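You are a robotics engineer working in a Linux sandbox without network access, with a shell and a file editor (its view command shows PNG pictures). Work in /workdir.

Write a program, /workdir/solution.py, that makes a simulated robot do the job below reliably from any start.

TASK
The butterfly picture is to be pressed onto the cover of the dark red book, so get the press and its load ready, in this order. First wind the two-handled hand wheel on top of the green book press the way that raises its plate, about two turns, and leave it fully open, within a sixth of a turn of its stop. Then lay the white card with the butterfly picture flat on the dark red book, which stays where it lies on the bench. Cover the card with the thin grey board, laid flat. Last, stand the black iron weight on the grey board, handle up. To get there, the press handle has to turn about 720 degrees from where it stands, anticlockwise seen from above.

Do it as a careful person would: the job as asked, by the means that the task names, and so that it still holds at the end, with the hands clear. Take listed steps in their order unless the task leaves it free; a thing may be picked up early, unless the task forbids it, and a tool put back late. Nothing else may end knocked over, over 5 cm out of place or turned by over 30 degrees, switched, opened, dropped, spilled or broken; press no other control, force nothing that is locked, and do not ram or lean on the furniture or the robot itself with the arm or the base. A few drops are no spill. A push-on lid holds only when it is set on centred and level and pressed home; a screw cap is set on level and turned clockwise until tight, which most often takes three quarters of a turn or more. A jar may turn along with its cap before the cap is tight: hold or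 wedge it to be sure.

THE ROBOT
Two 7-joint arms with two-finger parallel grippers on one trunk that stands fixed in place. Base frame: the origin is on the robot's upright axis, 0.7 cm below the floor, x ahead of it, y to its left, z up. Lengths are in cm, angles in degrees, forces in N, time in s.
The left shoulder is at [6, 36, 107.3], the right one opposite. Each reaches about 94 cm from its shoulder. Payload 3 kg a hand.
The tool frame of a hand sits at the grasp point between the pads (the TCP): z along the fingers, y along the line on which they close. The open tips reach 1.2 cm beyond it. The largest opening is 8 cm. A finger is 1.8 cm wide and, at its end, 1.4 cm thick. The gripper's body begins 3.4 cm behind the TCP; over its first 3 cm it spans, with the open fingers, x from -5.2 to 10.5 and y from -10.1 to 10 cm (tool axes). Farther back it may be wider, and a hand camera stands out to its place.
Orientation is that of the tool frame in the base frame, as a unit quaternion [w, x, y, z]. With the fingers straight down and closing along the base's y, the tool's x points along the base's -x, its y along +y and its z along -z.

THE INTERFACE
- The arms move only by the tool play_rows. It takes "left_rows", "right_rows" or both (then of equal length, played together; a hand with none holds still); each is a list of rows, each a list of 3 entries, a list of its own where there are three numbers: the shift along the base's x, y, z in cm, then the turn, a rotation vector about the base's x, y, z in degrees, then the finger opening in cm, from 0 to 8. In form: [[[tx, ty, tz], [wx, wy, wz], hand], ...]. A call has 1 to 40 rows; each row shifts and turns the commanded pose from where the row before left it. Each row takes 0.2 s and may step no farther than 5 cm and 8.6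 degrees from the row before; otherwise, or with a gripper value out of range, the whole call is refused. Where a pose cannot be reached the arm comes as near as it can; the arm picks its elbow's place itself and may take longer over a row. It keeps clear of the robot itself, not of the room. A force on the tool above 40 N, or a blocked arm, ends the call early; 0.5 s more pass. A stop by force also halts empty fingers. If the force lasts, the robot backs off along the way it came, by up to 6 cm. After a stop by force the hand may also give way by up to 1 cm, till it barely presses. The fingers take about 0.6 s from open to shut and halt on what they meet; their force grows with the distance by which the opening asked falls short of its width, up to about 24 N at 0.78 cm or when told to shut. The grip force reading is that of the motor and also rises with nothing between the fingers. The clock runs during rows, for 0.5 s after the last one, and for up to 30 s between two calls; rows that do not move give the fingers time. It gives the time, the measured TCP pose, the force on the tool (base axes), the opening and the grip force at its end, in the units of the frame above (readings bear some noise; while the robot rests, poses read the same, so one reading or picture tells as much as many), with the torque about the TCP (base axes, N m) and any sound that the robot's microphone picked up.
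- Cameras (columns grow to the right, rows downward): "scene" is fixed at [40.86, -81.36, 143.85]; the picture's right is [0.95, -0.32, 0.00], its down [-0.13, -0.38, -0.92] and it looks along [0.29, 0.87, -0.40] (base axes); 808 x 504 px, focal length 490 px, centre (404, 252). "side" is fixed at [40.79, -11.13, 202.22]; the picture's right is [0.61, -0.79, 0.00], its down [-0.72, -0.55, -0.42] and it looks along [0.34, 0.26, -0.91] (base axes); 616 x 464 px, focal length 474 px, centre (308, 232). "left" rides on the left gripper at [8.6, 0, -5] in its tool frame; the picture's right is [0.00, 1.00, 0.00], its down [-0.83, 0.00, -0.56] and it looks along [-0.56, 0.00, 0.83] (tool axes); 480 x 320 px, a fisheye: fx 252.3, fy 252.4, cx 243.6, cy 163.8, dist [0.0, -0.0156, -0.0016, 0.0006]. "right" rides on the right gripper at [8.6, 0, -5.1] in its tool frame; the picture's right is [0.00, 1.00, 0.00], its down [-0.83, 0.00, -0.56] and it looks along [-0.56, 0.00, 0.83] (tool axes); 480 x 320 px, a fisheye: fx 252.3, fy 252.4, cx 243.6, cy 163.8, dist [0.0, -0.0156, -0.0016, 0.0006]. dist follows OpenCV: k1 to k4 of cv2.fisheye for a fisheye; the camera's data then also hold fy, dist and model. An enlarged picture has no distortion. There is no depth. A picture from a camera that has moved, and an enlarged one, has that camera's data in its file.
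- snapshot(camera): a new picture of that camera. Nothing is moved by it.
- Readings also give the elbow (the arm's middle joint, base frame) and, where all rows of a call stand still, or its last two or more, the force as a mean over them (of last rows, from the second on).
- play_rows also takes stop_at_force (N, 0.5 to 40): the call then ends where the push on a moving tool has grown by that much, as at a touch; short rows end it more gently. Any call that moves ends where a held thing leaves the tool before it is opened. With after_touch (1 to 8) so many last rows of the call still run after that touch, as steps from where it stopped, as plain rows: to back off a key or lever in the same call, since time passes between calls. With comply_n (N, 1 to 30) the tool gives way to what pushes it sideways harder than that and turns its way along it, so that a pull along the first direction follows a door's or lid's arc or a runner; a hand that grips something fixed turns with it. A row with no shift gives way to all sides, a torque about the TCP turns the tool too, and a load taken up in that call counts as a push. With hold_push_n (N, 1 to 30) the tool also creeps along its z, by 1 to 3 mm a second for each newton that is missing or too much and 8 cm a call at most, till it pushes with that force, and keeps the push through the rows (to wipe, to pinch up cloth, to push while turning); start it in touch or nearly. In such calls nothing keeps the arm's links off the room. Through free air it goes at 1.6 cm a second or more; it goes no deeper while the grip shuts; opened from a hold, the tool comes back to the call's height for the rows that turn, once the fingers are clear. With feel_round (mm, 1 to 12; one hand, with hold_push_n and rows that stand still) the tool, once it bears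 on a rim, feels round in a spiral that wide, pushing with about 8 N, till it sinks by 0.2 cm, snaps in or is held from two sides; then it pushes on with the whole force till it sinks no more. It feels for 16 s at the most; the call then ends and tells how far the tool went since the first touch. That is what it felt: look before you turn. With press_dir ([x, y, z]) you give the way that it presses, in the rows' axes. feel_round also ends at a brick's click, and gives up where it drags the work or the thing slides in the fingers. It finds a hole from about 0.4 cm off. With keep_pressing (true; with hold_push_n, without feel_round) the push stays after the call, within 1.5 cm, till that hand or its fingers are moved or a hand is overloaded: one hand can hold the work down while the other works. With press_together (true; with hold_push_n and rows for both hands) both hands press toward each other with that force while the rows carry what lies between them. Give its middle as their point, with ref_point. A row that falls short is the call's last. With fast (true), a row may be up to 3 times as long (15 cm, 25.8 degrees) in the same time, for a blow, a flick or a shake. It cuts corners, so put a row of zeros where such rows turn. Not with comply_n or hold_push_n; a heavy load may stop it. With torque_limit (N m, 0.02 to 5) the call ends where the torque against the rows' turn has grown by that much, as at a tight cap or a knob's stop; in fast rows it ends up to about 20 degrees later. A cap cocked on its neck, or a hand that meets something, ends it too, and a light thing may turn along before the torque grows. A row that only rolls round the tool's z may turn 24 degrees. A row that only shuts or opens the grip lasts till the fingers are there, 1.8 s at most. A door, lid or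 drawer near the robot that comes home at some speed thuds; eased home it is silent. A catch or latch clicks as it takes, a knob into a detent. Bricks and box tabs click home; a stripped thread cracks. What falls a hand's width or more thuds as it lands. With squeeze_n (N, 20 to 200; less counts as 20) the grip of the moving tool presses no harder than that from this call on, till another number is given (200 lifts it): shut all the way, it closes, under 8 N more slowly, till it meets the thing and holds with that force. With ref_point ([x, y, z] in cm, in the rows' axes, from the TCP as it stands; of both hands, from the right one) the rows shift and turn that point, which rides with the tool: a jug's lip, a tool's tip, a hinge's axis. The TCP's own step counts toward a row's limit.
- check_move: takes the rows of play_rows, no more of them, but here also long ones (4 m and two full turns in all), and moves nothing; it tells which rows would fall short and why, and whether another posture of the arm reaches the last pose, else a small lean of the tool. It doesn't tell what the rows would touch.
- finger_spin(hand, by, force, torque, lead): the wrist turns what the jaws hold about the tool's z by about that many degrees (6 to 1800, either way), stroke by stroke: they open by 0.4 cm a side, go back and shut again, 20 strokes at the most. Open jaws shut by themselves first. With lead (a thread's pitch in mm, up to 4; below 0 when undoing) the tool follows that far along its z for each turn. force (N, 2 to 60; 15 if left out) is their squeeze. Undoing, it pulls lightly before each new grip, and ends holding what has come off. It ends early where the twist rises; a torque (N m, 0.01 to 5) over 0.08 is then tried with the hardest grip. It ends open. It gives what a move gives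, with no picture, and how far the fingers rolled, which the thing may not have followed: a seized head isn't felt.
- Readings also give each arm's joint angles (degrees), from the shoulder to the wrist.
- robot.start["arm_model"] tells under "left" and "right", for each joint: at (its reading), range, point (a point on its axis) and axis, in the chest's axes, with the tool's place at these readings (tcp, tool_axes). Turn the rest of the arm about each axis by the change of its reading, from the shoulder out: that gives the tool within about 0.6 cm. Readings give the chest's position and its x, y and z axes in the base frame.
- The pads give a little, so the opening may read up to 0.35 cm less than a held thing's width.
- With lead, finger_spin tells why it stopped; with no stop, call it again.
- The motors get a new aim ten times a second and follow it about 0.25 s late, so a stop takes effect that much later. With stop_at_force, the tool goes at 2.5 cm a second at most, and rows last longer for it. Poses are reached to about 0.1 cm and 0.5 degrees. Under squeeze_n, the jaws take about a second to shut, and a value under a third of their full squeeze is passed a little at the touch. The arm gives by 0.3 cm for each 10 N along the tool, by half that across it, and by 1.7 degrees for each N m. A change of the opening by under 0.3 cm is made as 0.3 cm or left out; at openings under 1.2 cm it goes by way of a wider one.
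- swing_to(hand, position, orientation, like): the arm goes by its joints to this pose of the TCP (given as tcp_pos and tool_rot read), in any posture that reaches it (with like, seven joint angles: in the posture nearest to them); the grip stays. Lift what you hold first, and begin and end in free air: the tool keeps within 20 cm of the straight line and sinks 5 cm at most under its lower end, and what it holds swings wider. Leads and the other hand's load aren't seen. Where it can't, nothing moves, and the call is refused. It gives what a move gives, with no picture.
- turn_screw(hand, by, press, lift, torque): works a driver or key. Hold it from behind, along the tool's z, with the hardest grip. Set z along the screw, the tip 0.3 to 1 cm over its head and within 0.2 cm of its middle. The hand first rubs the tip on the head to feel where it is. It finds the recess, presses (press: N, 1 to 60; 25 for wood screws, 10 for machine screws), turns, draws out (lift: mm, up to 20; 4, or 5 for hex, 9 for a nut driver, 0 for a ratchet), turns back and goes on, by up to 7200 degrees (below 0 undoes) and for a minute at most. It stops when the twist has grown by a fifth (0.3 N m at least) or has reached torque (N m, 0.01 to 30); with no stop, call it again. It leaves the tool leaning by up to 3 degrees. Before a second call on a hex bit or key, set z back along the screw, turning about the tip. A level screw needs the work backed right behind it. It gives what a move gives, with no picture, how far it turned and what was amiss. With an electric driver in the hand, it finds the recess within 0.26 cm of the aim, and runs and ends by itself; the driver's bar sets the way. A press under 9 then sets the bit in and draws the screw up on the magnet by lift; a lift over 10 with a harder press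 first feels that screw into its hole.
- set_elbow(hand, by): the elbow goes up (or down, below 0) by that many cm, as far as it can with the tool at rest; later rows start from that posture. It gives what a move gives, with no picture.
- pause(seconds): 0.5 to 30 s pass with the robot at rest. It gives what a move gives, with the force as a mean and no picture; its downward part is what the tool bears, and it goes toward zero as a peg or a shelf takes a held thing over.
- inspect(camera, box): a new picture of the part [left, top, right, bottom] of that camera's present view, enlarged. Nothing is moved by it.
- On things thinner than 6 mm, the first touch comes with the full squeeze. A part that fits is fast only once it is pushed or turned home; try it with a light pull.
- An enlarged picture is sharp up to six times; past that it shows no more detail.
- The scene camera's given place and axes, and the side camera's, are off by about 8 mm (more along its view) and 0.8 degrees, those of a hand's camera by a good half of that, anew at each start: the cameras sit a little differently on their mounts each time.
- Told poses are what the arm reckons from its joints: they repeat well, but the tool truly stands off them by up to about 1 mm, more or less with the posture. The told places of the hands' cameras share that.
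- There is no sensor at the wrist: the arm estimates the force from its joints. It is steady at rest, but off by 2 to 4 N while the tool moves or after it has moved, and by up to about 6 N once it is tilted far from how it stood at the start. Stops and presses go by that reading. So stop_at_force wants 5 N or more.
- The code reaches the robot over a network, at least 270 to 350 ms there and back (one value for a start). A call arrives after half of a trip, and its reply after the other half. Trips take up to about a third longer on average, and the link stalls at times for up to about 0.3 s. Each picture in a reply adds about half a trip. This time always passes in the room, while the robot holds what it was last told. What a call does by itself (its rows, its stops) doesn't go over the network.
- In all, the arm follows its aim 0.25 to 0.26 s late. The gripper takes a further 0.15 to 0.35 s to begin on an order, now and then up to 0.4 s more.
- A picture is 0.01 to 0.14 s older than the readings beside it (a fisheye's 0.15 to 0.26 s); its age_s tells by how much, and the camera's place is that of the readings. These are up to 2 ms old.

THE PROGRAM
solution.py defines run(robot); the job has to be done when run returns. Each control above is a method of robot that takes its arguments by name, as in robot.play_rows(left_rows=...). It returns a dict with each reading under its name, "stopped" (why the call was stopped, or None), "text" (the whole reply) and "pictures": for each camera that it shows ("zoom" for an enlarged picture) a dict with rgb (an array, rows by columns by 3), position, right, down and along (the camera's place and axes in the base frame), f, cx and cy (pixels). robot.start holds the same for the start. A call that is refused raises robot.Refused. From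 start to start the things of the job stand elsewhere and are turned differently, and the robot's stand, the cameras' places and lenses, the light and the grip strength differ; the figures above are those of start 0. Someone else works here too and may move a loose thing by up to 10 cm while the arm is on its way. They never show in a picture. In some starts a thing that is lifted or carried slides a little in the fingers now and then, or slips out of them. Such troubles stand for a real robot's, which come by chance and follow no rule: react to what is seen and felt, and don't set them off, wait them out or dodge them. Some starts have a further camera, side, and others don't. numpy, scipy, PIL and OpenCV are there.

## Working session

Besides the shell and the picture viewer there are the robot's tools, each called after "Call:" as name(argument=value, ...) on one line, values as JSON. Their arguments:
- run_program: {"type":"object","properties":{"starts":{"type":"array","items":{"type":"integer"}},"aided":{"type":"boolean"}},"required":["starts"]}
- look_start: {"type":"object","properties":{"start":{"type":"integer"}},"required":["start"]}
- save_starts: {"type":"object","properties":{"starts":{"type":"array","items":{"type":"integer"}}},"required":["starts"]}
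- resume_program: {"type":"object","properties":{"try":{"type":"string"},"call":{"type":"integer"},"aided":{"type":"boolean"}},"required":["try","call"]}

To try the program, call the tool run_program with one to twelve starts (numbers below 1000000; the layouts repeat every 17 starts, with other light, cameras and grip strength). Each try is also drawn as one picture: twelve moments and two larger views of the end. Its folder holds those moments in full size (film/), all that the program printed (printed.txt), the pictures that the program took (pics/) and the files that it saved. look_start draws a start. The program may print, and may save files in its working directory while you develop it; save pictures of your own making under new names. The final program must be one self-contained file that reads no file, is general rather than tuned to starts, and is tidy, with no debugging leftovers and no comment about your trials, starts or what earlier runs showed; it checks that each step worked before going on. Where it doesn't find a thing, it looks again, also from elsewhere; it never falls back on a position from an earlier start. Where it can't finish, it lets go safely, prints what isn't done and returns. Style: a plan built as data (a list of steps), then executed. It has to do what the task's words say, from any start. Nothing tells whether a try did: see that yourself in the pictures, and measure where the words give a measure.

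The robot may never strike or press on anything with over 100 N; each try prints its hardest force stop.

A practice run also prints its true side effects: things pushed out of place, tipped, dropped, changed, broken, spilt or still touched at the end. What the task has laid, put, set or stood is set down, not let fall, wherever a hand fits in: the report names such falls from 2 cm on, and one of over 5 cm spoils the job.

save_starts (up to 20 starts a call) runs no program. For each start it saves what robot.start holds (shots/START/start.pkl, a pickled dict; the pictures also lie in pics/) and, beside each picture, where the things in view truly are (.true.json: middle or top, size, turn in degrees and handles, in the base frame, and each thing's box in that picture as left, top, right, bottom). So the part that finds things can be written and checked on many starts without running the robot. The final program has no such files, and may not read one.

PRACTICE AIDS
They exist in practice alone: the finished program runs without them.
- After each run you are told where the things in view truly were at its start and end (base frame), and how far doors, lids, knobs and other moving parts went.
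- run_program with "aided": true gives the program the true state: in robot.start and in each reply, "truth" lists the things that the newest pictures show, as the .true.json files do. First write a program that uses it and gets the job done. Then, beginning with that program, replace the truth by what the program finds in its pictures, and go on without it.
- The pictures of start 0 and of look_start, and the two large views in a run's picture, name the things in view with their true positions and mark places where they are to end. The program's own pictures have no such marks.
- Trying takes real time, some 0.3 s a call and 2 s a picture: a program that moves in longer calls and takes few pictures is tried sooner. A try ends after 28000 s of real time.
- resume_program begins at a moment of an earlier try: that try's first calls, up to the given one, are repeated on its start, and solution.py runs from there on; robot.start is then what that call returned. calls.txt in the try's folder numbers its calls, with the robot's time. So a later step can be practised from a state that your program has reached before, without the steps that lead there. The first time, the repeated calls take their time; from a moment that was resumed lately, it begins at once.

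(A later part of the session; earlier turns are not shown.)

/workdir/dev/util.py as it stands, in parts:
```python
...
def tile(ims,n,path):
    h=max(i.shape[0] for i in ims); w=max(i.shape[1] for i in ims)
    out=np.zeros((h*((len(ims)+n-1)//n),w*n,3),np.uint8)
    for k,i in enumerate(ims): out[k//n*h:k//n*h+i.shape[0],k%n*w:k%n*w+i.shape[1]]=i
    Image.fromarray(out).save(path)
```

```bash
cd /workdir && cat src/h_job.py
```

```text
# ---------------------------------------------------------------- the job

class Job(Worker):
    """The checks and actions that the plan is made of."""
    TURNS = 720 * DEG

    def __init__(self, robot):
        super().__init__(robot)
        self.surveyed = False
        self.turned = 0.0           # how far the wheel has been wound
        self.effort = 12.0          # the push at which a stroke halts
        self.stops = []             # how far it had been wound whenever it went no farther

    # The survey

    def knows_bench(self):
        return self.surveyed

    def survey(self):
        """Find the things, and learn the cameras' errors by looking with the hands turned."""
        for arm in self.arms:
            self.look(arm)
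        if "press" not in self.scene.level:
            self.seek_press()
        for arm, across in zip(self.arms[::-1], (-38, -14)):
            for side in (-55 * DEG, 55 * DEG, 0.0):
                with suppress(Trouble):
                    self.look_at(self.scene.bench.world([7, across, 0]), 30, side, [arm])
        for name in LOOSE:
            if name not in self.scene.level:
                self.find(name)
        self.surveyed = True

    def seek_press(self):
        """Turn each hand where it stands until its camera shows the press."""
        for arm, turn in product(self.arms, (40, -80, 40)):
            arm.move(replace(arm.pose, R=turning(UP * turn * DEG) @ arm.pose.R))
            self.look(arm)
            if "press" in self.scene.level:
                return
        raise Trouble("the press is not to be seen")

    # The wheel

    def press_is_open(self):
        """The wheel has met its stop where it should, or twice at the same place."""
        return bool(self.stops) and (
            abs(self.stops[-1] - self.TURNS) < 30 * DEG
            or any(abs(self.stops[-1] - stop) < 10 * DEG for stop in self.stops[:-1]))

    def wind(self):
        """Take the grip on the left and bring it round the front to the right."""
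        def span(yaw):
            start = wrap(self.scene.box("wheel").yaw - yaw + 25 * DEG, np.pi) - 25 * DEG
            last = start + max(self.TURNS - self.turned, 0) + 20 * DEG
            end = max(last, start + 60 * DEG) if last < 120 * DEG else 90 * DEG
            return yaw + np.pi + start, yaw + np.pi + min(end, 120 * DEG)

        def build(yaw, lean, pitch):
            start, end = span(yaw)
            arc = [wheel_grip(self.scene.box("wheel"), angle + sweep, yaw + lean + sweep, pitch, 8.0)
                   for angle in np.linspace(start, end - STROKE, 4) for sweep in (0, STROKE)]
            return [hover(arc[0], 16), hover(arc[0], 6)], arc, [hover(arc[-1], 16)]

        options = [(0.005 * abs(lean) + 0.003 * abs(pitch - 45),
                    self.scene.bench.yaw, lean * DEG - STROKE / 2, pitch * DEG)
                   for lean in (0, -10, 10) for pitch in (20, 28, 36, 45, 55, 65, 78)]
        choice = self.choose(options, build, but=["wheel"])
        arm, (entry, _, _) = self.approach("wheel", choice, build, 1)
        yaw, lean, pitch = choice.option
        (angle, end), halts = span(yaw), 0
        arm.move(entry[1])
        while end - angle > 8 * DEG and halts < 2:
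            gained, halted = self.stroke(arm, angle, end, yaw + lean, pitch, self.effort + 5 * halts)
            angle += gained
            halts = halts + 1 if halted and gained < 4 * DEG else int(halted)
            if halts and self.turned < self.TURNS - 60 * DEG and self.effort < 27:
                self.effort, halts = self.effort + 5, 0
        if halts > 1:
            self.stops.append(self.turned)
        arm.set_gap(8.0)
        arm.move(hover(arm.pose, 6), step=1.5)
        arm.move(hover(arm.pose, 10))

    def stroke(self, arm, angle, end, yaw, pitch, effort):
        """Take a fresh hold and turn hand and wheel together: the angle gained, and if it halted."""
        wheel, to_stop = self.scene.box("wheel"), self.TURNS - self.turned
        sweep = min(end - angle, STROKE)
        step = 0.25 if -STROKE < to_stop < sweep + 10 * DEG else 1.5
        arm.creep(wheel_grip(wheel, angle, yaw, pitch, max(arm.gap, 4.4)))
        free = arm.pose.opened(0.0)
        arm.set_gap(0.0)
        if not 1.7 < arm.width < 3.2:
            raise Trouble("the wheel's grip is not in the hand")
        # Shutting pulls the hand onto the grip's true circle; the rows count from where it was.
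        wheel = wheel.shifted(heading(angle) * ((arm.pose.p - free.p) @ heading(angle)))
        arm.pose = free
        arc = [wheel_grip(wheel.shifted(UP * WHEEL_LEAD * a / (2 * np.pi)), angle + a, yaw + a, pitch, 0.0)
               for a in np.linspace(0, sweep, 7)[1:]]
        try:
            halted = arm.move(*arc, step=step, stop_at_force=effort)
        finally:
            gained = wrap(bearing(arm.pose.p - wheel.foot) - angle)
            self.turned += gained
            self.scene.turn_wheel(gained)
        arm.set_gap(4.4)
        return gained, halted

    # The card and the board

    def goal(self, name, base):
        """Where a thing belongs on its base, with the least turn from how it lies."""
        box, under = self.scene.box(name), self.scene.box(base)
        period = np.pi / 2 if base == "book" else np.pi
        return Box(under.top, box.yaw + wrap(under.yaw - box.yaw, period), box.size)

    def lies_on(self, name, base, off, askew):
        box, goal = self.find(name), self.goal(name, base)
        return (np.linalg.norm(box.foot - goal.foot) < off and abs(box.yaw - goal.yaw) < askew * DEG)

    def lay(self, name, base):
        """Do the next thing that brings a sheet onto its base: drag, carry or centre it."""
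        box, bench = self.find(name), self.scene.bench
        if self.scene.level[name] > 0:
            return self.slide(name, lambda: [self.goal(name, base)])
        build = partial(self.transfer_way, name, base)
        if bench.local(box.foot)[0] < 6:
            choice = self.choose(self.transfer_options(name, base, [(0, None)]), build)
            if choice and choice.score > 0.2:
                return self.transfer(name, choice, build)
        ways = self.edge_ways(name)
        starts = [(cost, places[-1]) for cost, places in ways]
        choice = self.choose(self.transfer_options(name, base, starts), build)
        if choice is None:
            raise Trouble(f"no way to pick the {name} up")
        self.slide(name, lambda: next(way for _, way in ways if way[-1] is choice.option[0]))

    def edge_ways(self, name):
        """Ways to drag a sheet to an overhang, each with its cost."""
        box, bench = self.scene.box(name), self.scene.bench
        inward, across, _ = bench.local(box.foot)
        low = [other for other in self.scene.obstacles("bench", "wheel")
               if abs(other.foot[2] - bench.foot[2]) < 0.5]
        slack = [min(0.6, apart(box, [other]) - 0.1) for other in low]

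        def price(places):
            way = [replace(a, foot=a.foot + (b.foot - a.foot) * t, yaw=a.yaw + (b.yaw - a.yaw) * t)
                   for a, b in zip([box] + places, places) for t in np.linspace(0.1, 1, 10)]
            depth = [max(0, need - min(apart(step, [other]) for step in way))
                     if apart(box, [other]) < 25 else 0 for other, need in zip(low, slack)]
            return sum(d * (0.1 if other.size[2] < 1 else 1) for d, other in zip(depth, low))

        ways = []
        square = wrap(bench.yaw - box.yaw, np.pi / 2)
        turns = [0.0] + [square + k * 22.5 * DEG for k in range(-5, 6)]
        for turn, aside in product(turns, (0, -3, 3, -7, 7, -13, 13)):
            end = Box(bench.world([INSET, across + aside, 0]), box.yaw + turn, box.size)
            vias = [[], [replace(box, foot=bench.world([INSET + 1, across, 0]))],
                    [replace(box, foot=bench.world([inward, across + aside, 0]))]]
            harm, places = min(((price(via + [end]) + 0.03 * len(via), via + [end]) for via in vias),
                               key=lambda entry: entry[0])
            if harm < 0.5:
                ways.append((harm + 0.005 * abs(turn) / DEG + 0.01 * abs(aside), places))
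        return ways

    def transfer_options(self, name, base, starts):
        """Holds and final turns for a sheet at each (cost, start); None is where it lies."""
        bench, under = self.scene.bench, self.scene.box(base)
        ends = np.arange(4) * np.pi / 2 if base == "book" else (0, np.pi)
        for (cost, start), quarter, end in product(starts, range(4), ends):
            box = start or self.scene.box(name)
            oblique = wrap(box.yaw + quarter * np.pi / 2 - bench.yaw) / DEG
            final = wrap(under.yaw + end + quarter * np.pi / 2 - bench.yaw) / DEG
            if abs(oblique) > 62 or abs(final) > 115:
                continue
            aside = np.clip(oblique / 15, -2.5, 2.5)
            for skew, roll in product((0, -15, 15, -30, 30), (1, -1)):
                yield (cost + 0.002 * abs(oblique) + 0.002 * abs(final) + 0.003 * abs(skew),
                       start, Hold(quarter, aside, skew * DEG, roll), end)

    def transfer_way(self, name, base, start, hold, end):
        """The poses to pick a sheet up, carry it and put it down; short of its goal if need be."""
        margin = 0.75 if start else 0.4
        start, under, bench = start or self.scene.box(name), self.scene.box(base), self.scene.bench
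        boxes, book = self.scene.obstacles(), self.scene.box("book")

        def fits(poses, fingers=0.25):
            return hand_room(poses, boxes) > fingers and hand_room(poses, boxes, False) > 0.7

        pick = hold.pick(start)
        if not fits(pick[:4] + subdivide(pick[4:]), margin):
            return None
        goal = Box(under.top, start.yaw + wrap(under.yaw + end - start.yaw), start.size)
        for short in (0.0, 1.5, 3.0, 4.0):
            place = goal.shifted(-short * hold.ahead(goal))
            put = hold.put(place)
            far = book.local(place.foot + hold.ahead(goal) * goal.size[hold.quarter % 2] / 2)
            if np.all(np.abs(far[:2]) < np.array(book.size[:2]) / 2 - 1.2) and fits(put):
                break
        else:
            return None
        via = replace(place, foot=bench.world([bench.local(start.foot)[0] + 2.5,
                                               bench.local(place.foot)[1], 0]))
        for low, high in ((1.0, 1.0), (9.0, 1.0), (9.0, 3.5)):
            places = carry_way([start, via, place], book, low, high)
            carry = [hold.pose(box, SCOOP_PITCH, 0.0) for box in places]
            if fits(carry) and clearance(np.concatenate([b.outline() for b in places]), boxes).min() > 0.6:
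                self.landing = place
                return pick, carry, put
        return None

    def transfer(self, name, choice, build):
        arm, (pick, carry, put) = self.approach(name, choice, build, 2)
        arm.creep(*pick[2:])
        self.scene.expect(name, self.scene.box(name), 0.0)
        self.carry(arm, name, carry)
        arm.move(put[0], step=0.4)
        arm.loaded = False
        self.scene.expect(name, self.landing, LEVELS[name])
        arm.move(*put[1:-1], step=0.4)
        arm.move(put[-1], step=2.0)
        self.look(arm)

    def carry(self, arm, name, poses):
        arm.set_gap(0.0)
        arm.loaded = True
        if not arm.holds():
            raise Trouble(f"the {name} is not in the hand")
        arm.move(*poses, step=1.5, turn=4 * DEG)
        if not arm.holds():
            raise Trouble(f"the {name} has slipped out")

    def slide(self, name, places):
        """Press on a sheet with both finger tips and drag it through the places."""
        def course(share):
            way = glide([self.scene.box(name)] + places())
            return way[:int(share * len(way)) + 1]

        def build(share, inward, yaw, pitch, roll, gap):
            way = course(share)
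            spot = way[-1].top + heading(bench.yaw) * inward
            poses = riding(on_tips(spot, rolled(leaning(yaw, pitch), roll), gap), way[-1], way)
            tips = spot + np.outer([-1, 1], poses[-1].R[:, 1]) * (gap + FINGER) / 2
            if (np.any(np.abs(way[-1].local(tips)[:, :2]) > np.array(way[-1].size[:2]) / 2 - 0.8)
                    or bench.local(tips)[:, 0].min() < 1.5 and not raised
                    or hand_room(poses, boxes) < 0.1 + 0.3 * (not raised)
                    or hand_room(poses, self.scene.obstacles(), False) < 1.0):
                return None
            return [hover(poses[0]), poses[0].shifted(3 * UP)], poses, [hover(poses[-1])]

        bench, raised = self.scene.bench, self.scene.level[name] > 0
        boxes = self.scene.obstacles("bench")
        turn = places()[-1].yaw - self.scene.box(name).yaw
        options = [(0.004 * (90 - pitch) + 0.002 * abs(side - share * turn / 2 / DEG)
                    + 0.03 * (6.5 - gap + abs(inward - 1)) + 0.05 * (roll < 0) + 0.5 * (1 - share),
                    share, inward, bench.yaw + side * DEG, pitch * DEG, roll, gap)
                   for share in (1.0, 0.5) for inward in ((0.0,) if raised else (1.0, 2.2, 0.0))
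                   for gap in (6.5, 4.5, 2.0) for side in (0, -15, 15, -30, 30, -50, 50, -70, 70)
                   for pitch, roll in ((90, 1), (78, 1), (78, -1), (62, -1), (48, -1))]
        choice = self.choose(options, build)
        arm, (entry, poses, _) = self.approach(name, choice, build, 1)
        arm.move(entry[1], step=2.5)
        if not arm.move(poses[0].shifted(-1.2 * UP), step=0.3, stop_at_force=6):
            raise Trouble(f"the fingers did not meet the {name}")
        height = finger_points(arm.pose)[:, 2].min() - TOUCH_GAP
        if height > self.scene.box(name).top[2] + 1.0:
            raise Trouble(f"something is in the way above the {name}")
        self.confirm(arm, name, "touch")
        self.scene.touched(name, height)
        way = course(choice.option[0])
        way = [box.shifted(UP * (way[0].foot[2] - box.foot[2])) for box in way]
        self.scene.expect(name, way[-1], self.scene.level[name])
        arm.move(arm.pose, arm.pose, *riding(arm.pose, way[0], way),
                 step=0.5, turn=3 * DEG, hold_push_n=6, press_dir=[0, 0, -1])
        arm.move(arm.pose.shifted(3 * UP), step=0.8)
        arm.move(hover(arm.pose, 17))
        self.look(arm)

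    # The weight

    def stand(self, name, base):
        """Take the weight by its handle and set it down on the middle of its base."""
        def build(yaw, pitch, roll, turn):
            box, boxes = self.scene.box(name), self.scene.obstacles(name)
            goal = Box(self.scene.box(base).top, box.yaw + turn, box.size)
            places = carry_way([box, goal], self.scene.box("book"), 1.5, 1.5)
            take, put = (weight_grip(at, yaw, pitch, roll, 3.8) for at in (box, goal))
            carry = [weight_grip(at, yaw, pitch, roll, 0.0) for at in places]
            entry, leave = ([hover(pose), pose.shifted(-5 * pose.R[:, 2]).opened(6.0), pose] for pose in (take, put))
            if (min(hand_room(subdivide(entry), boxes + [box]), hand_room(carry, boxes),
                    hand_room(subdivide(leave), boxes + [goal])) < 0.5
                    or clearance(np.concatenate([at.outline() for at in places]), boxes).min() < 0.5):
                return None
            self.landing = goal
            return entry, carry, leave[::-1]

        box, bench = self.find(name), self.scene.bench
        square = self.goal(name, base).yaw - box.yaw
        turns = [(0.0, square), (0.1, square - np.sign(square) * np.pi),
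                 (0.15, wrap(square, np.pi / 2)), (0.2, 0.0), (0.25, 0.6), (0.25, -0.6)]
        options = [(cost + 0.005 * (90 - pitch) + 0.001 * (abs(side) + abs(turn) / DEG),
                    bench.yaw + side * DEG - box.yaw, pitch * DEG, roll, turn)
                   for pitch in (90, 75, 60, 45, 35, 27) for roll in (1, -1) for cost, turn in turns
                   for side in (range(-60, 61, 15) if pitch < 90 else [0])]
        arm, (entry, carry, leave) = self.approach(name, self.choose(options, build), build, 2)
        arm.creep(entry[2])
        self.scene.expect(name, self.scene.box(name), 0.0)
        self.carry(arm, name, carry)
        if not arm.move(leave[0].shifted(-1.0 * UP).opened(0.0), step=0.25, stop_at_force=6):
            raise Trouble(f"the {name} did not meet the {base}")
        arm.loaded = False
        self.scene.expect(name, self.landing, LEVELS[name])
        arm.set_gap(3.8)
        arm.move(leave[1], step=0.8)
        arm.move(leave[2])
        self.look(arm)

    # The end

    def hands_are_clear(self):
        return all(np.linalg.norm(arm.pose.p - self.rest_pose(arm).p) < 10 for arm in self.arms)

    def clear_hands(self):
        for arm in self.arms:
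            self.park(arm)


@dataclass
class Step:
    """A part of the job: act is repeated until done says that it holds."""
    words: str
    done: object
    act: object
    tries: int


def plan(job):
    return [
        Step("find the press and its load", job.knows_bench, job.survey, 3),
        Step("wind the press fully open", job.press_is_open, job.wind, 12),
        Step("lay the card on the book", partial(job.lies_on, "card", "book", 0.6, 4),
             partial(job.lay, "card", "book"), 20),
        Step("cover the card with the board", partial(job.lies_on, "board", "card", 0.25, 1.5),
             partial(job.lay, "board", "card"), 24),
        Step("stand the weight on the board", partial(job.lies_on, "weight", "board", 1.2, 90),
             partial(job.stand, "weight", "board"), 8),
        Step("take the hands clear", job.hands_are_clear, job.clear_hands, 2),
    ]


def carry_out(job, step):
    """Work at a step until it holds. True if it does."""
    for left in range(step.tries, -1, -1):
        try:
            if step.done():
                return True
            if left:
                step.act()
        except (Trouble, job.robot.Refused) as trouble:
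            print(f"{step.words}: {trouble}")
            job.let_go()
            if isinstance(trouble, Lost):
                break
    return False


def run(robot):
    job = Job(robot)
    steps = plan(job)
    for done, step in enumerate(steps):
        if not carry_out(job, step):
            with suppress(Trouble):
                job.clear_hands()
            print("Not done: " + "; ".join(rest.words for rest in steps[done:]))
            return
        print(f"Done: {step.words}")
```

```bash
cd /workdir && cat src/b_arm.py src/c_move.py
```

```text
# ---------------------------------------------------------------- arms

REACH = 81.0                # from the shoulder to the back of the wrist
PALM = np.array(
    [(x, y, -3.4) for x in (-2.0, 2.0) for y in np.linspace(-10.1, 10.1, 17)]
    + list(product((-3.2, 3.2), np.linspace(-10.3, 10.3, 7), (-6.0, -9.5)))
    + list(product((-5.2,), (-2.2, 2.2), (-5.0, -9.8)))
    + [(x, y, z) for x, z in ((10.6, -5.8), (8.2, -3.8), (7.0, -5.8)) for y in (-1.5, 1.5)])
HAND = np.concatenate([PALM[::4], [(0.0, -5.0, TIP), (0.0, 5.0, TIP)]])
MOUNT = [Box(np.array([2.0, 0.0, 68.0]), 0.0, (30.0, 100.0, 6.5)),
         Box(np.array([-6.0, 0.0, 74.0]), 0.0, (10.0, 8.0, 110.0))]


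def finger_points(pose):
    """Corners of both fingers."""
    h = pose.gap / 2
    shape = [(x, side * (h + y), z) for x in (-0.9, 0.9) for side in (-1, 1)
             for y, z in ((0, TIP), (FINGER, TIP), (2.0, -1.0), (2.7, -3.2))]
    return pose.p + np.array(shape) @ pose.R.T


def palm_points(pose):
    return pose.p + PALM @ pose.R.T


def hand_room(poses, boxes, fingers=True):
    """How near the hand comes to the boxes in any of the poses."""
    parts = (palm_points, finger_points) if fingers else (palm_points,)
    return clearance(np.concatenate([part(pose) for pose in poses for part in parts]), boxes).min()


class Chain:
    """Kinematics of one arm, for many postures at a time."""
    RADII = np.array([6.5] * 5 + [6.0] * 5 + [5.5] * 6 + [5.2, 4.8])

    def __init__(self, model, chest, chest_axes):
        A = np.array(chest_axes, float).T
        self.home = np.radians(model["at"])
        self.low, self.high = np.radians(model["range"]).T
        self.points = np.array(model["point"]) @ A.T + chest
        self.axes = unit(np.array(model["axis"]) @ A.T)
        self.tcp = A @ model["tcp"] + chest
        self.R = Rotation.from_matrix(A @ np.array(model["tool_axes"]).T).as_matrix()
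        self.cross = np.array([np.cross(np.eye(3), axis) for axis in self.axes])
        self.shoulder = self.points[1]
        self.wrist_back = (self.tcp - self.points[5]) @ self.R[:, 2]

    def may_reach(self, pose):
        """A quick test that rules out poses too far away."""
        return np.linalg.norm(pose.p - pose.R[:, 2] * self.wrist_back - self.shoulder) < REACH

    def forward(self, q):
        """The tool's places and orientations, and the joints' points and axes."""
        d = (q - self.home)[:, :, None, None]
        steps = np.eye(3) + np.sin(d) * self.cross + (1 - np.cos(d)) * (self.cross @ self.cross)
        R, t = np.tile(np.eye(3), (len(q), 1, 1)), np.zeros((len(q), 3))
        points, axes = np.empty((2, len(q), 7, 3))
        for j in range(7):
            points[:, j], axes[:, j] = R @ self.points[j] + t, R @ self.axes[j]
            R = R @ steps[:, j]
            t = points[:, j] - R @ self.points[j]
        return R @ self.tcp + t, R @ self.R, points, axes

    def solve(self, pose, q, rounds):
        """Least joint motion from q toward the pose: postures, misses and Jacobians."""
        for done in range(rounds + 1):
            p, R, points, axes = self.forward(q)
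            error = np.concatenate([(pose.p - p) / 30, turn_between(R, pose.R)], 1)
            rows = np.concatenate([np.cross(axes, p[:, None] - points) / 30, axes], 2)
            miss = 30 * np.linalg.norm(error, axis=1)
            if done == rounds or miss.max() < 0.03:
                return q, miss, rows
            damping = (1e-4 + 5e-5 * miss ** 2)[:, None, None] * np.eye(6)
            for _ in range(2):
                normal = rows.transpose(0, 2, 1) @ rows + damping
                dq = (rows @ np.linalg.solve(normal, error[..., None]))[..., 0]
                stuck = ((q <= self.low) & (dq < 0)) | ((q >= self.high) & (dq > 0))
                if not stuck.any():
                    break
                rows = rows * ~stuck[..., None]
            dq /= np.maximum(1, np.abs(dq).max(1, keepdims=True) / 0.4)
            q = np.clip(q + dq, self.low, self.high)

    def postures(self, pose, count=48):
        """Distinct postures that reach the pose."""
        q = np.random.default_rng(0).uniform(self.low, self.high, (count, 7))
        q[:, :3] = self.home[:3] + 0.5 * q[:, :3]
        q, miss, _ = self.solve(pose, q, 30)
        q = q[miss < 0.1]
        return q[np.unique(np.round(q / 0.3), axis=0, return_index=True)[1]]

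    def spheres(self, q):
        """Middles of the spheres that cover the links, and points on the hand."""
        p, R, points, axes = self.forward(q)
        shoulder, upper, elbow, wrist = (points[:, j] for j in (1, 2, 3, 4))
        back = axes[:, 4] * np.sign(np.sum(axes[:, 4] * (elbow - wrist), 1, keepdims=True))
        middles = ([shoulder + s * axes[:, 1] for s in (-6, 6)]
                   + [shoulder + t * (upper - shoulder) for t in (0.35, 0.65, 0.9)]
                   + [elbow + s * axes[:, 3] for s in (-5.5, 5.5)]
                   + [wrist + d * back for d in (36, 29, 22)]
                   + [wrist + d * back + s * axes[:, 5] for d in (12, 0) for s in (-5, 5)]
                   + [p - d * R[:, :, 2] for d in (24.5, 20, 16, 12.5)])
        return np.stack(middles, 1), p[:, None] + HAND @ R.transpose(0, 2, 1)

    def bulk(self, q):
        """The spheres of one posture, for the other arm to keep off."""
        middles, hand = self.spheres(q[None])
        return (np.concatenate([middles[0], hand[0]]),
                np.concatenate([self.RADII, np.full(len(HAND), 3.0)]))

    def room(self, q, boxes, other, with_hand=False):
        """For each posture, the arm's distance from the boxes, itself and the other arm."""
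        middles, hand = self.spheres(q)
        points = np.concatenate([middles, hand], 1)
        radii = np.concatenate([self.RADII, np.zeros(hand.shape[1])])
        count = len(radii) if with_hand else len(self.RADII)
        column = Box(self.shoulder - 34 * UP, 0.0, (15.0, 15.0, 40.0))
        apart = np.linalg.norm(points[:, :, None] - other[0], axis=-1) - other[1]
        folded = np.linalg.norm(points[:, 14:, None] - middles[:, None, :5], axis=-1) - 6.5
        return np.min([(clearance(points[:, :count], boxes) - radii[:count]).min(1),
                       (clearance(points[:, 5:], MOUNT + [column]) - radii[5:]).min(1) - 1,
                       (apart.min(2) - radii).min(1) - 3,
                       (folded.min(2) - radii[14:]).min(1) - 1], axis=0)

    def follow(self, poses, q, boxes, other):
        """Run postures along the poses as the controller does.

        Gives the ease of each (1 at best, 0 or less where it fails) and where it ends.
        """
        q, ease = q.copy(), np.ones(len(q))
        for pose in poses[:1] + subdivide(poses):
            live = np.flatnonzero(ease > 0)
            if not len(live):
                break
            new, miss, rows = self.solve(pose, q[live], 4)
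            ease[live] = np.min([
                ease[live], (0.3 - miss) / 0.1,
                np.minimum(new - self.low, self.high - new).min(1) / (15 * DEG),
                np.linalg.svd(rows, compute_uv=False)[:, -1] / 0.15,
                (40 * DEG - np.abs(new - q[live]).max(1)) / (20 * DEG),
                (self.room(new, boxes, other) - 0.3) / 4], axis=0)
            q[live] = new
        return ease, q

    def route(self, start, goal, boxes, other):
        """Postures, a short swing apart, that lead clear of the boxes from start to goal."""
        def line(a, b, step):
            return np.linspace(a, b, int(np.abs(b - a).max() / step) + 2)[1:]

        middle = (start + goal) / 2
        spread = np.linspace(0, 1.2, 300)[:, None] * np.random.default_rng(0).normal(size=(300, 7))
        need = min(6.0, self.room(np.array([start, goal]), boxes, other, True).min() - 0.5)
        for via in np.clip(middle + spread, self.low + 0.1, self.high - 0.1):
            path = np.concatenate([line(start, via, 0.06), line(via, goal, 0.06)])
            if self.room(path, boxes, other, True).min() > need:
                if np.allclose(via, middle):
                    return line(start, goal, 1.0)
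                return np.concatenate([line(start, via, 1.0), line(via, goal, 1.0)])
        raise Trouble("no clear way for the arm")


class Arm:
    """One arm of the robot, as last read."""

    def __init__(self, robot, name):
        start = robot.start
        self.robot, self.name, self.gap, self.loaded = robot, name, 8.0, False
        self.chain = Chain(start["arm_model"][name], np.array(start["chest position"]),
                           start["chest axes"])
        self.read(start)

    def read(self, reply):
        w, x, y, z = reply[f"{self.name}_tool_rot"]
        self.pose = Pose(np.array(reply[f"{self.name}_tcp_pos"], float),
                         Rotation.from_quat([x, y, z, w]).as_matrix(), self.gap)
        self.q = np.radians(reply[f"{self.name}_joint angles"])
        self.width = reply[f"{self.name}_width"]
        self.squeeze = reply[f"{self.name}_gripper_force"]
        self.force = np.array(reply.get(f"{self.name}_mean force",
                                        reply[f"{self.name}_wrist_force"]))

    def move(self, *poses, step=3.5, turn=6 * DEG, **options):
        """Play rows through the poses. True if a touch that was asked for ended them."""
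        path = [self.pose] + subdivide([self.pose, *poses], step, turn)
        rows = [[(b.p - a.p).tolist(), np.degrees(turn_between(a.R, b.R)).tolist(),
                 float(np.clip(b.gap, 0, 8))] for a, b in zip(path, path[1:])]
        for first in range(0, len(rows), 40):
            part = rows[first:first + 40]
            reply = self.robot.play_rows(**{f"{self.name}_rows": part}, **options)
            self.gap = part[-1][2]
            self.read(reply)
            if reply["stopped"]:
                if "as was asked" in reply["stopped"]:
                    return True
                raise Trouble(reply["stopped"])
        if np.linalg.norm(self.pose.p - poses[-1].p) > 1.5:
            raise Trouble(f"the {self.name} hand fell short of its aim")
        return False

    def creep(self, *poses):
        """Move slowly where nothing should be met."""
        if self.move(*poses, step=1.0, turn=3 * DEG, stop_at_force=14):
            raise Trouble(f"the {self.name} hand has met something")

    def holds(self):
        return self.width > 0.04 and self.squeeze > 5

    def set_gap(self, gap):
        self.gap = self.pose.gap = min(gap, 8.0)
        self.move(self.pose, self.pose, self.pose)

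    def settle(self):
        """The force on the tool at rest."""
        self.read(self.robot.pause(seconds=0.5))
        return self.force

    def swing(self, q):
        """Go by the joints to a posture."""
        p, R, _, _ = self.chain.forward(q[None])
        x, y, z, w = Rotation.from_matrix(R[0]).as_quat().tolist()
        try:
            reply = self.robot.swing_to(hand=self.name, position=p[0].tolist(),
                                        orientation=[w, x, y, z], like=np.degrees(q).tolist())
        except self.robot.Refused as refusal:
            raise Trouble(f"no swing: {refusal}") from None
        self.read(reply)
        if reply["stopped"]:
            raise Trouble(reply["stopped"])
```

```bash
cd /workdir && cat dev/util.py dev/watch.py dev/truthscene.py dev/build.py dev/show.sh dev/mont.py; ls runs/015_start1 shots/1; cat shots/1/*.true.json | head -80
```

```text
import json, pickle, glob, numpy as np, cv2
from PIL import Image
def truth(i):
    th={}
    for f in glob.glob(f'/workdir/shots/{i}/pics/*.true.json'):
        for t in json.load(open(f))['things']: th[t['name']]=t
    return {k:th.get(n) for k,n in dict(wheel='press handle',card='mounted butterfly drawing',book='red book',board='cover board',weight='iron weight').items()}
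def start(i): return pickle.load(open(f'/workdir/shots/{i}/start.pkl','rb'))
def loadpic(path):
    d=json.load(open(path.replace('.png','.json')))
    d={k:(np.array(v) if isinstance(v,list) else v) for k,v in d.items()}
    d['rgb']=np.array(Image.open(path).convert('RGB')); return d
def project(p,X):
    d=np.asarray(X,float)-p['position']
    x,y,z=d@p['right'],d@p['down'],d@p['along']
    if p.get('model')=='fisheye':
        r=np.hypot(x,y); th=np.arctan2(r,z); k=p['dist']
        td=th*(1+k[0]*th**2+k[1]*th**4+k[2]*th**6+k[3]*th**8)/np.maximum(r,1e-9)
        return np.stack([p['cx']+p['f']*x*td,p['cy']+p['fy']*y*td],-1)
    z=np.maximum(z,1e-3)
    return np.stack([p['cx']+p['f']*x/z,p['cy']+p.get('fy',p['f'])*y/z],-1)
def pressframe(T):
    w=T['wheel']; c=np.array(w['pivot']); h=np.array(w['handles']); v=h[0]-h[1]; v[2]=0; v/=np.linalg.norm(v)
    u=np.array([v[1],-v[0],0]); o=np.array([c[0],c[1],T['book']['foot_top_z'][0]])
    return o,u,v
def ortho(p,o,a,b,ra,rb,res):
    A,B=np.meshgrid(np.arange(ra[0],ra[1],res),np.arange(rb[0],rb[1],res))
    X=o+A[...,None]*a+B[...,None]*b
    uv=project(p,X).astype(np.float32)
    return cv2.remap(p['rgb'],uv[...,0],uv[...,1],cv2.INTER_LINEAR)
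def gam(im,g=0.7): return (255*(im/255.)**g).astype(np.uint8)
def grid(im,ra,rb,res,step=10):
    im=im.copy()
    for a in range(int(np.ceil(ra[0]/step))*step,int(ra[1]),step):
        x=int(round((a-ra[0])/res)); cv2.line(im,(x,0),(x,im.shape[0]),(0,255,255),1); cv2.putText(im,str(a),(x+2,10),0,0.35,(255,255,0))
    for b in range(int(np.ceil(rb[0]/step))*step,int(rb[1]),step):
        y=int(round((b-rb[0])/res)); cv2.line(im,(0,y),(im.shape[1],y),(0,255,255),1); cv2.putText(im,str(b),(2,y-2),0,0.35,(255,255,0))
    return im
def tile(ims,n,path):
    h=max(i.shape[0] for i in ims); w=max(i.shape[1] for i in ims)
    out=np.zeros((h*((len(ims)+n-1)//n),w*n,3),np.uint8)
    for k,i in enumerate(ims): out[k//n*h:k//n*h+i.shape[0],k%n*w:k%n*w+i.shape[1]]=i
    Image.fromarray(out).save(path)
# ---- development wrapper: logs to log.txt and keeps the looks
import pickle as _pk, time as _time
np.set_printoptions(precision=2,suppress=True,linewidth=200)
_NAMES={'press handle':'wheel','mounted butterfly drawing':'card','red book':'book','cover board':'board','iron weight':'weight'}
TRUTH={}; LOOKS=[]; _LOG=[]; CLOCK=[0,0]
def log(*a):
    _LOG.append('[%d t%.0f c%.0f] '%(CLOCK[1],CLOCK[0],_time.process_time())+' '.join(map(str,a)))
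    if ECHO: print(_LOG[-1],flush=True)
ECHO=False
class Spy:
    def __init__(s,r):
        s.r=r; s.start=r.start; s.Refused=r.Refused; s.note(r.start)
    def note(s,rep):
        CLOCK[0]=rep.get('t',CLOCK[0]); s.last=rep
        s.fresh={_NAMES[t['name']]:t for t in rep.get('truth') or () if t['name'] in _NAMES}; TRUTH.update(s.fresh)
    def __getattr__(s,n):
        def f(**k):
            rep=getattr(s.r,n)(**k); CLOCK[1]+=1; s.note(rep)
            if rep.get('stopped') and 'as was asked' not in rep['stopped']: log('  STOP',n,rep['stopped'][:150])
            snd=[l for l in rep.get('text','').split('\n') if 'heard' in l.lower()]
            if snd: log('  SOUND',snd)
            return rep
        return f
def _wrap(cls,name,after=None,before=None):
    old=getattr(cls,name)
    def new(self,*a,**k):
        if before: before(self,*a,**k)
        try: r=old(self,*a,**k)
        except Trouble as e:
            if name in('wind','lay','stand','survey','lies_on'): log('TROUBLE',name,e)
            raise
        if after: after(self,r,*a,**k)
        return r
    setattr(cls,name,new)
def _fmt(o):
    if isinstance(o,Hold): return 'Hold(q%d a%.1f s%.0f r%d)'%(o.quarter,o.aside,o.skew/DEG,o.roll)
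    if isinstance(o,Box): return _bx(o)
    return '%.2f'%o if isinstance(o,float) else str(o)
def _bx(b): B=JOB[0].scene.bench; return '(%.2f %.2f %.2f %.1f)'%(*B.local(b.foot),wrap(b.yaw-B.yaw,np.pi)/DEG)
JOB=[None]
def truebox(n):
    t=TRUTH[n]
    if n=='wheel':
        h=np.array(t['handles']); return Box(np.array(t['pivot']),bearing(h[0]-h[1]),SIZES[n])
    return Box(np.array(t['centre'][:2]+[t['foot_top_z'][0]]),t['yaw']*DEG+(np.pi/2 if n in('book','board') else 0),SIZES[n])
def _looked(self,r,arm):
    rep=self.robot.last; out=[]
    if 'pictures' in rep and rep['pictures']:
        pic=rep['pictures'][arm.name]; pic=pic and dict(pic,rgb=cv2.imencode('.png',pic['rgb'])[1])
        LOOKS.append(dict(pic=pic,name=arm.name,pose=(arm.pose.p,arm.pose.R,arm.width),truth=dict(TRUTH),fresh=list(self.robot.fresh),call=CLOCK[1]))
    for n in sorted(self.seen):
        if n=='press': continue
        b=self.scene.box(n); s=n+_bx(b)
        if n in self.robot.fresh and not getattr(self.scene,'cheat',0):
            t=truebox(n); s+='e[%.2f %.2f %.2f %.1f]'%(*(b.foot-t.foot),wrap(b.yaw-t.yaw,np.pi)/DEG)
        if n=='wheel' and n in TRUTH: s+='now %s turned %.0f'%(TRUTH[n]['now'],self.turned/DEG)
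        out.append(s)
    log(' look',arm.name,*out,*['MISSED '+n for n in self.robot.fresh if n not in self.seen and 0])
_wrap(Worker,'look',_looked)
_wrap(Worker,'choose',lambda s,c,o,b,*a,**k:log(' choose',getattr(b,'func',b).__qualname__.split('.')[1],c and ('%.2f'%c.score,c.arm.name,'swing %.0f'%(np.abs(c.posture-c.arm.q).max()/DEG) if c.swing else '',' '.join(map(_fmt,c.option)))))
for _n in('wind','lay','stand','survey','lies_on'): _wrap(Job,_n)
_wrap(Job,'slide',before=lambda s,n,p:log('slide',n,_bx(s.scene.box(n)),'->',*map(_bx,p())))
_wrap(Job,'transfer',before=lambda s,n,*a:log('transfer',n))
_wrap(Job,'stand',before=lambda s,*a:log('stand'))
_wrap(Job,'carry',after=lambda s,r,arm,n,p:log(' carried',n,arm.width,arm.squeeze,arm.force,'to',_bx(s.landing)))
_wrap(Scene,'touched',before=lambda s,n,h:log(' touched',n,'%.2f'%(h-s.box(n).top[2])))
_wrap(Arm,'swing',after=lambda s,r,q:np.abs(q-s.q).max()>6*DEG and log('  swing err %.0f'%(np.abs(q-s.q).max()/DEG)))
_F=[]
_wrap(Scene,'turn_wheel',before=lambda s,g:_F.append('%.0f:%s%.1f'%(g/DEG,np.round(JOB[0].active.force@Box(0,bearing(JOB[0].active.pose.p-s.box('wheel').foot),0).axes.T).astype(int),JOB[0].active.width)))
_wrap(Job,'wind',after=lambda s,r:(log('stroke turned %.0f effort %.0f'%(s.turned/DEG,s.effort),np.degrees(s.stops),*_F),_F.clear()))
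_wrap(Job,'__init__',before=lambda s,r:JOB.__setitem__(0,s))
_run=run
def run(robot):
    try: _run(Spy(robot))
    finally:
        log('end'); open('log.txt','w').write('\n'.join(_LOG)+'\n'); _pk.dump(LOOKS,open('looks.pkl','wb'))
class View:
    def __init__(s,*a): pass
def _observe(self,view):
    self.cheat=1; fresh=JOB[0].robot.fresh
    if 'wheel' not in TRUTH or 'book' not in TRUTH: return set()
    w=truebox('wheel'); z=truebox('book').foot[2]
    if 'press' not in self.level:
        self.reset('press',[*w.foot[:2],w.yaw-np.pi/2]); self.mean[self.slot['height']]=z; self.cov[self.slot['height'],self.slot['height']]=1e-4
        self.reset('wheel',[w.foot[2]-z,w.yaw]); P=self.box('press')
        self.clutter=[P.part((15,24),(-54.5,-45.5),(0,10)),P.part((-22,8),(-80.5,-59.3),(0,0.05))]
    for n in fresh:
        t=truebox(n)
        if n=='wheel': self.mean[self.slot[n]][1]+=wrap(t.yaw-self.box(n).yaw,np.pi); continue
        yaw=self.box(n).yaw if n in self.level else t.yaw
        lv=t.foot[2]-z; lv=0 if lv<1 else 3.4+dict(card=0,board=.15,weight=.4)[n]
        self.reset(n,[*t.foot[:2],yaw+wrap(t.yaw-yaw,np.pi)],lv)
    return set(fresh)
Scene.observe=_observe
import sys,glob
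mode=sys.argv[1] if len(sys.argv)>1 else 'final'
def text(mode):
    s=''.join(open(f).read() for f in sorted(glob.glob('/workdir/src/*.py')))
    if mode in('truth','watch'): s+='\n'+open('/workdir/dev/watch.py').read()
    if mode=='truth': s+='\n'+open('/workdir/dev/truthscene.py').read()
    if 'nowheel' in sys.argv: s+='\nJob.press_is_open=lambda s:True\n'
    return s
if __name__=='__main__': open('/workdir/solution.py','w').write(text(mode))
#!/bin/bash
# compact log: show.sh rundir
grep -v -e 'choose look_at' $1/log.txt | awk '/ look /{l=$0; next} {if(l!=""&&ENVIRON["L"]!="")print l; l=""; print}' | sed -E "s/; the commanded pose is now the measured one//; s/ c[0-9]+\]/]/; s/'//g" | cut -c1-${W:-200}
import sys,glob,numpy as np
from PIL import Image
# usage: mont.py size ncol files...
sz=int(sys.argv[1]); n=int(sys.argv[2]); fs=sys.argv[3:]
ims=[]
for f in fs:
    a=Image.open(f).convert('RGB'); s=sz/a.width; ims.append(a.resize((sz,int(a.height*s)),Image.LANCZOS))
h=max(a.height for a in ims)
im=Image.new('RGB',(sz*min(n,len(ims)),h*((len(ims)+n-1)//n)))
for k,a in enumerate(ims): im.paste(a,(k%n*sz,k//n*h))
im.point(lambda v:int(255*(v/255)**0.75)).save('/workdir/pics/m.png')
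runs/015_start1:
calls.txt
film
film.png
log.txt
looks.pkl
pics
printed.txt
solution.py

shots/1:
pics
start.pklcat: 'shots/1/*.true.json': No such file or directory
```

```bash
cd /workdir && W=170 dev/show.sh runs/015_start2 | head -60; echo; W=170 dev/show.sh runs/015_start8 | head -30; cat runs/015_start2/printed.txt
```

```text
[18 t33]  choose transfer_way None
[18 t33]  choose transfer_way (1.00, left, , (1.90 -8.84 0.00 89.7) Hold(q3 a-0.0 s0 r1) 0.00)
[18 t33] slide card (5.99 -8.84 0.00 89.7) -> (1.90 -8.84 0.00 89.7)
[18 t33]  choose slide (0.87, left, , 1.00 0.00 -0.10 1.57 1 6.50)
[23 t44]  touched card -0.07
[27 t51]  choose transfer_way (1.00, left, , None Hold(q3 a-0.0 s0 r1) 0.00)
[27 t51] transfer card
[34 t75]  carried card 0.16 39.8 [0.7 0.6 2.5] to (13.96 -31.16 3.40 -88.3)
[38 t83]  choose transfer_way (0.45, right, , (1.90 -47.83 0.00 0.7) Hold(q2 a0.0 s30 r1) 3.14)
[38 t83] slide board (11.11 -47.83 0.00 0.7) -> (1.90 -47.83 0.00 0.7)
[38 t83]  choose slide (0.89, right, , 1.00 1.00 -0.10 1.57 1 4.50)
[45 t106]  touched board 0.06
[46 t109]   STOP play_rows stopped in row 10 (right hand): the force on the tool passed its limit at 40 N (the readings are from after the stop); the commanded pose is no
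[46 t109] TROUBLE lay stopped in row 10 (right hand): the force on the tool passed its limit at 40 N (the readings are from after the stop)
[53 t124]  choose transfer_way (0.55, right, , (1.90 -47.85 0.00 0.7) Hold(q2 a0.0 s30 r1) 3.14)
[53 t124] slide board (8.90 -47.85 0.00 0.7) -> (1.90 -47.85 0.00 0.7)
[53 t124]  choose slide (0.94, right, , 1.00 1.00 -0.10 1.57 1 4.50)
[58 t140]  touched board 0.05
[62 t149]  choose transfer_way (0.56, right, , None Hold(q2 a0.0 s30 r1) 3.14)
[62 t149] transfer board
[70 t178]  carried board 0.23 39.8 [-1.5  5.3 -4.2] to (14.40 -34.22 3.55 -89.3)
[74 t186] slide board (14.47 -33.32 3.55 -89.3) -> (14.36 -31.22 3.55 -89.3)
[74 t186]  choose slide (0.97, right, , 1.00 0.00 -0.10 1.57 1 6.50)
[79 t196]  touched board 0.05
[83 t202] stand
[83 t202]  choose stand (0.82, right, , 0.34 1.31 1 -1.48)
[90 t226]  carried weight 0.97 40.1 [ -0.4  -2.1 -13.9] to (14.46 -31.21 3.80 -89.3)
[97 t240] end

[3 t3]   swing err 20
[25 t39]  choose transfer_way None
[25 t39]  choose transfer_way (0.43, left, swing 78, (1.90 -24.01 0.00 -89.9) Hold(q3 a0.0 s15 r1) 4.71)
[25 t39] slide card (4.28 -11.01 0.00 -89.9) -> (1.90 -24.01 0.00 -89.9)
[25 t39]  choose slide (1.00, left, , 1.00 1.00 0.91 1.57 1 6.50)
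[30 t56]  touched card -0.09
[31 t59]   STOP play_rows stopped in row 11 (left hand): the force on the tool passed its limit at 40 N (the readings are from after the stop); the commanded pose is now 
[31 t59] TROUBLE lay stopped in row 11 (left hand): the force on the tool passed its limit at 40 N (the readings are from after the stop)
[38 t74]  choose transfer_way None
[38 t74]  choose transfer_way (0.68, left, , (1.90 -26.24 0.00 -89.9) Hold(q3 a0.0 s15 r1) 4.71)
[38 t74] slide card (3.87 -13.24 0.00 -89.9) -> (1.90 -26.24 0.00 -89.9)
[38 t74]  choose slide (1.00, left, , 1.00 1.00 0.91 1.57 1 6.50)
[43 t90]  touched card -0.05
[47 t101]  choose transfer_way (0.65, left, swing 77, None Hold(q3 a0.0 s15 r1) 4.71)
[47 t101] transfer card
[56 t124]  carried card 0.15 29.8 [ 2.6 -1.2 -3.8] to (18.23 -30.28 3.40 -80.9)
[60 t132] slide card (18.55 -30.20 3.40 -80.9) -> (22.18 -29.65 3.40 -80.9)
[60 t132]  choose slide (0.91, left, , 1.00 0.00 1.43 1.57 1 6.50)
[65 t144]  touched card -0.03
[69 t150] slide card (21.18 -29.67 3.40 -80.9) -> (22.18 -29.65 3.40 -80.9)
[69 t150]  choose slide (0.91, left, , 1.00 0.00 1.43 1.57 1 6.50)
[74 t158]  touched card -0.02
[78 t164]  choose transfer_way (0.45, left, , (1.90 -50.04 0.00 -12.9) Hold(q2 a-0.9 s-30 r1) 3.14)
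[78 t164] slide board (7.16 -50.04 0.00 -12.9) -> (1.90 -50.04 0.00 -12.9)
[78 t164]  choose slide (1.00, left, , 1.00 1.00 0.91 1.57 1 6.50)
[83 t180]  touched board -0.04
[87 t188]  choose transfer_way (0.26, left, swing 153, None Hold(q2 a-0.9 s-30 r-1) 3.14)
[87 t188] transfer board
[88 t191]   swing err 10
[98 t221]  carried board 0.26 30.3 [ 0.8 -0.7 -5.7] to (22.13 -31.09 3.55 -80.9)
Done: find the press and its load
Done: wind the press fully open
Done: lay the card on the book
cover the card with the board: stopped in row 10 (right hand): the force on the tool passed its limit at 40 N (the readings are from after the stop); the commanded pose is now the measured one
Done: cover the card with the board
Done: stand the weight on the board
Done: take the hands clear
```

```bash
cd /workdir && cat > dev/looks.py <<'E'
import pickle,cv2,numpy as np,glob
def load(run):
    L=pickle.load(open(f'/workdir/runs/{run}/looks.pkl','rb'))
    for l in L:
        if l['pic']['rgb'].ndim<3: l['pic']['rgb']=cv2.imdecode(l['pic']['rgb'],1)
    return L
if __name__=='__main__':
    import sys; from util import *
    L=load(sys.argv[1]); idx=list(map(int,sys.argv[3:])) or range(len(L)); s=float(sys.argv[2])
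    ims=[]
    for i in idx:
        im=cv2.resize(gam(L[i]['pic']['rgb']),None,fx=s,fy=s,interpolation=cv2.INTER_AREA if s<1 else cv2.INTER_CUBIC); cv2.putText(im,'%d c%d'%(i,L[i]['call']),(2,12),0,0.45,(255,255,0)); ims.append(im)
    tile(ims,min(len(ims),int(1500/(480*s))),'/workdir/pics/m.png'); print(len(L))
E
cd dev && python looks.py 015_start2 0.52
```

```text
29
```

View /workdir/pics/m.png

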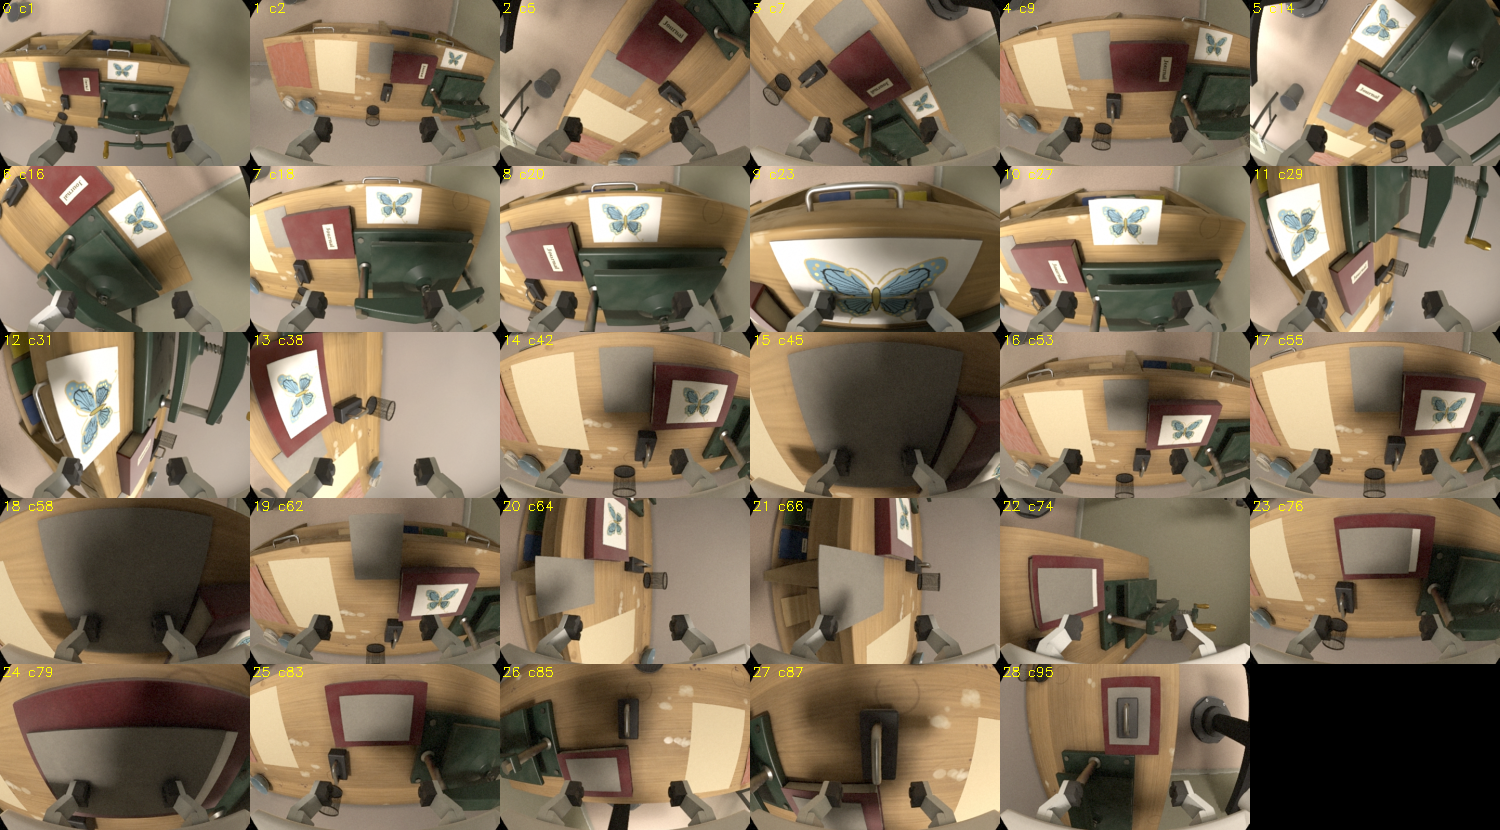

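```bash
cd /workdir/dev && python looks.py 015_start7 0.52
```

```text
35
```

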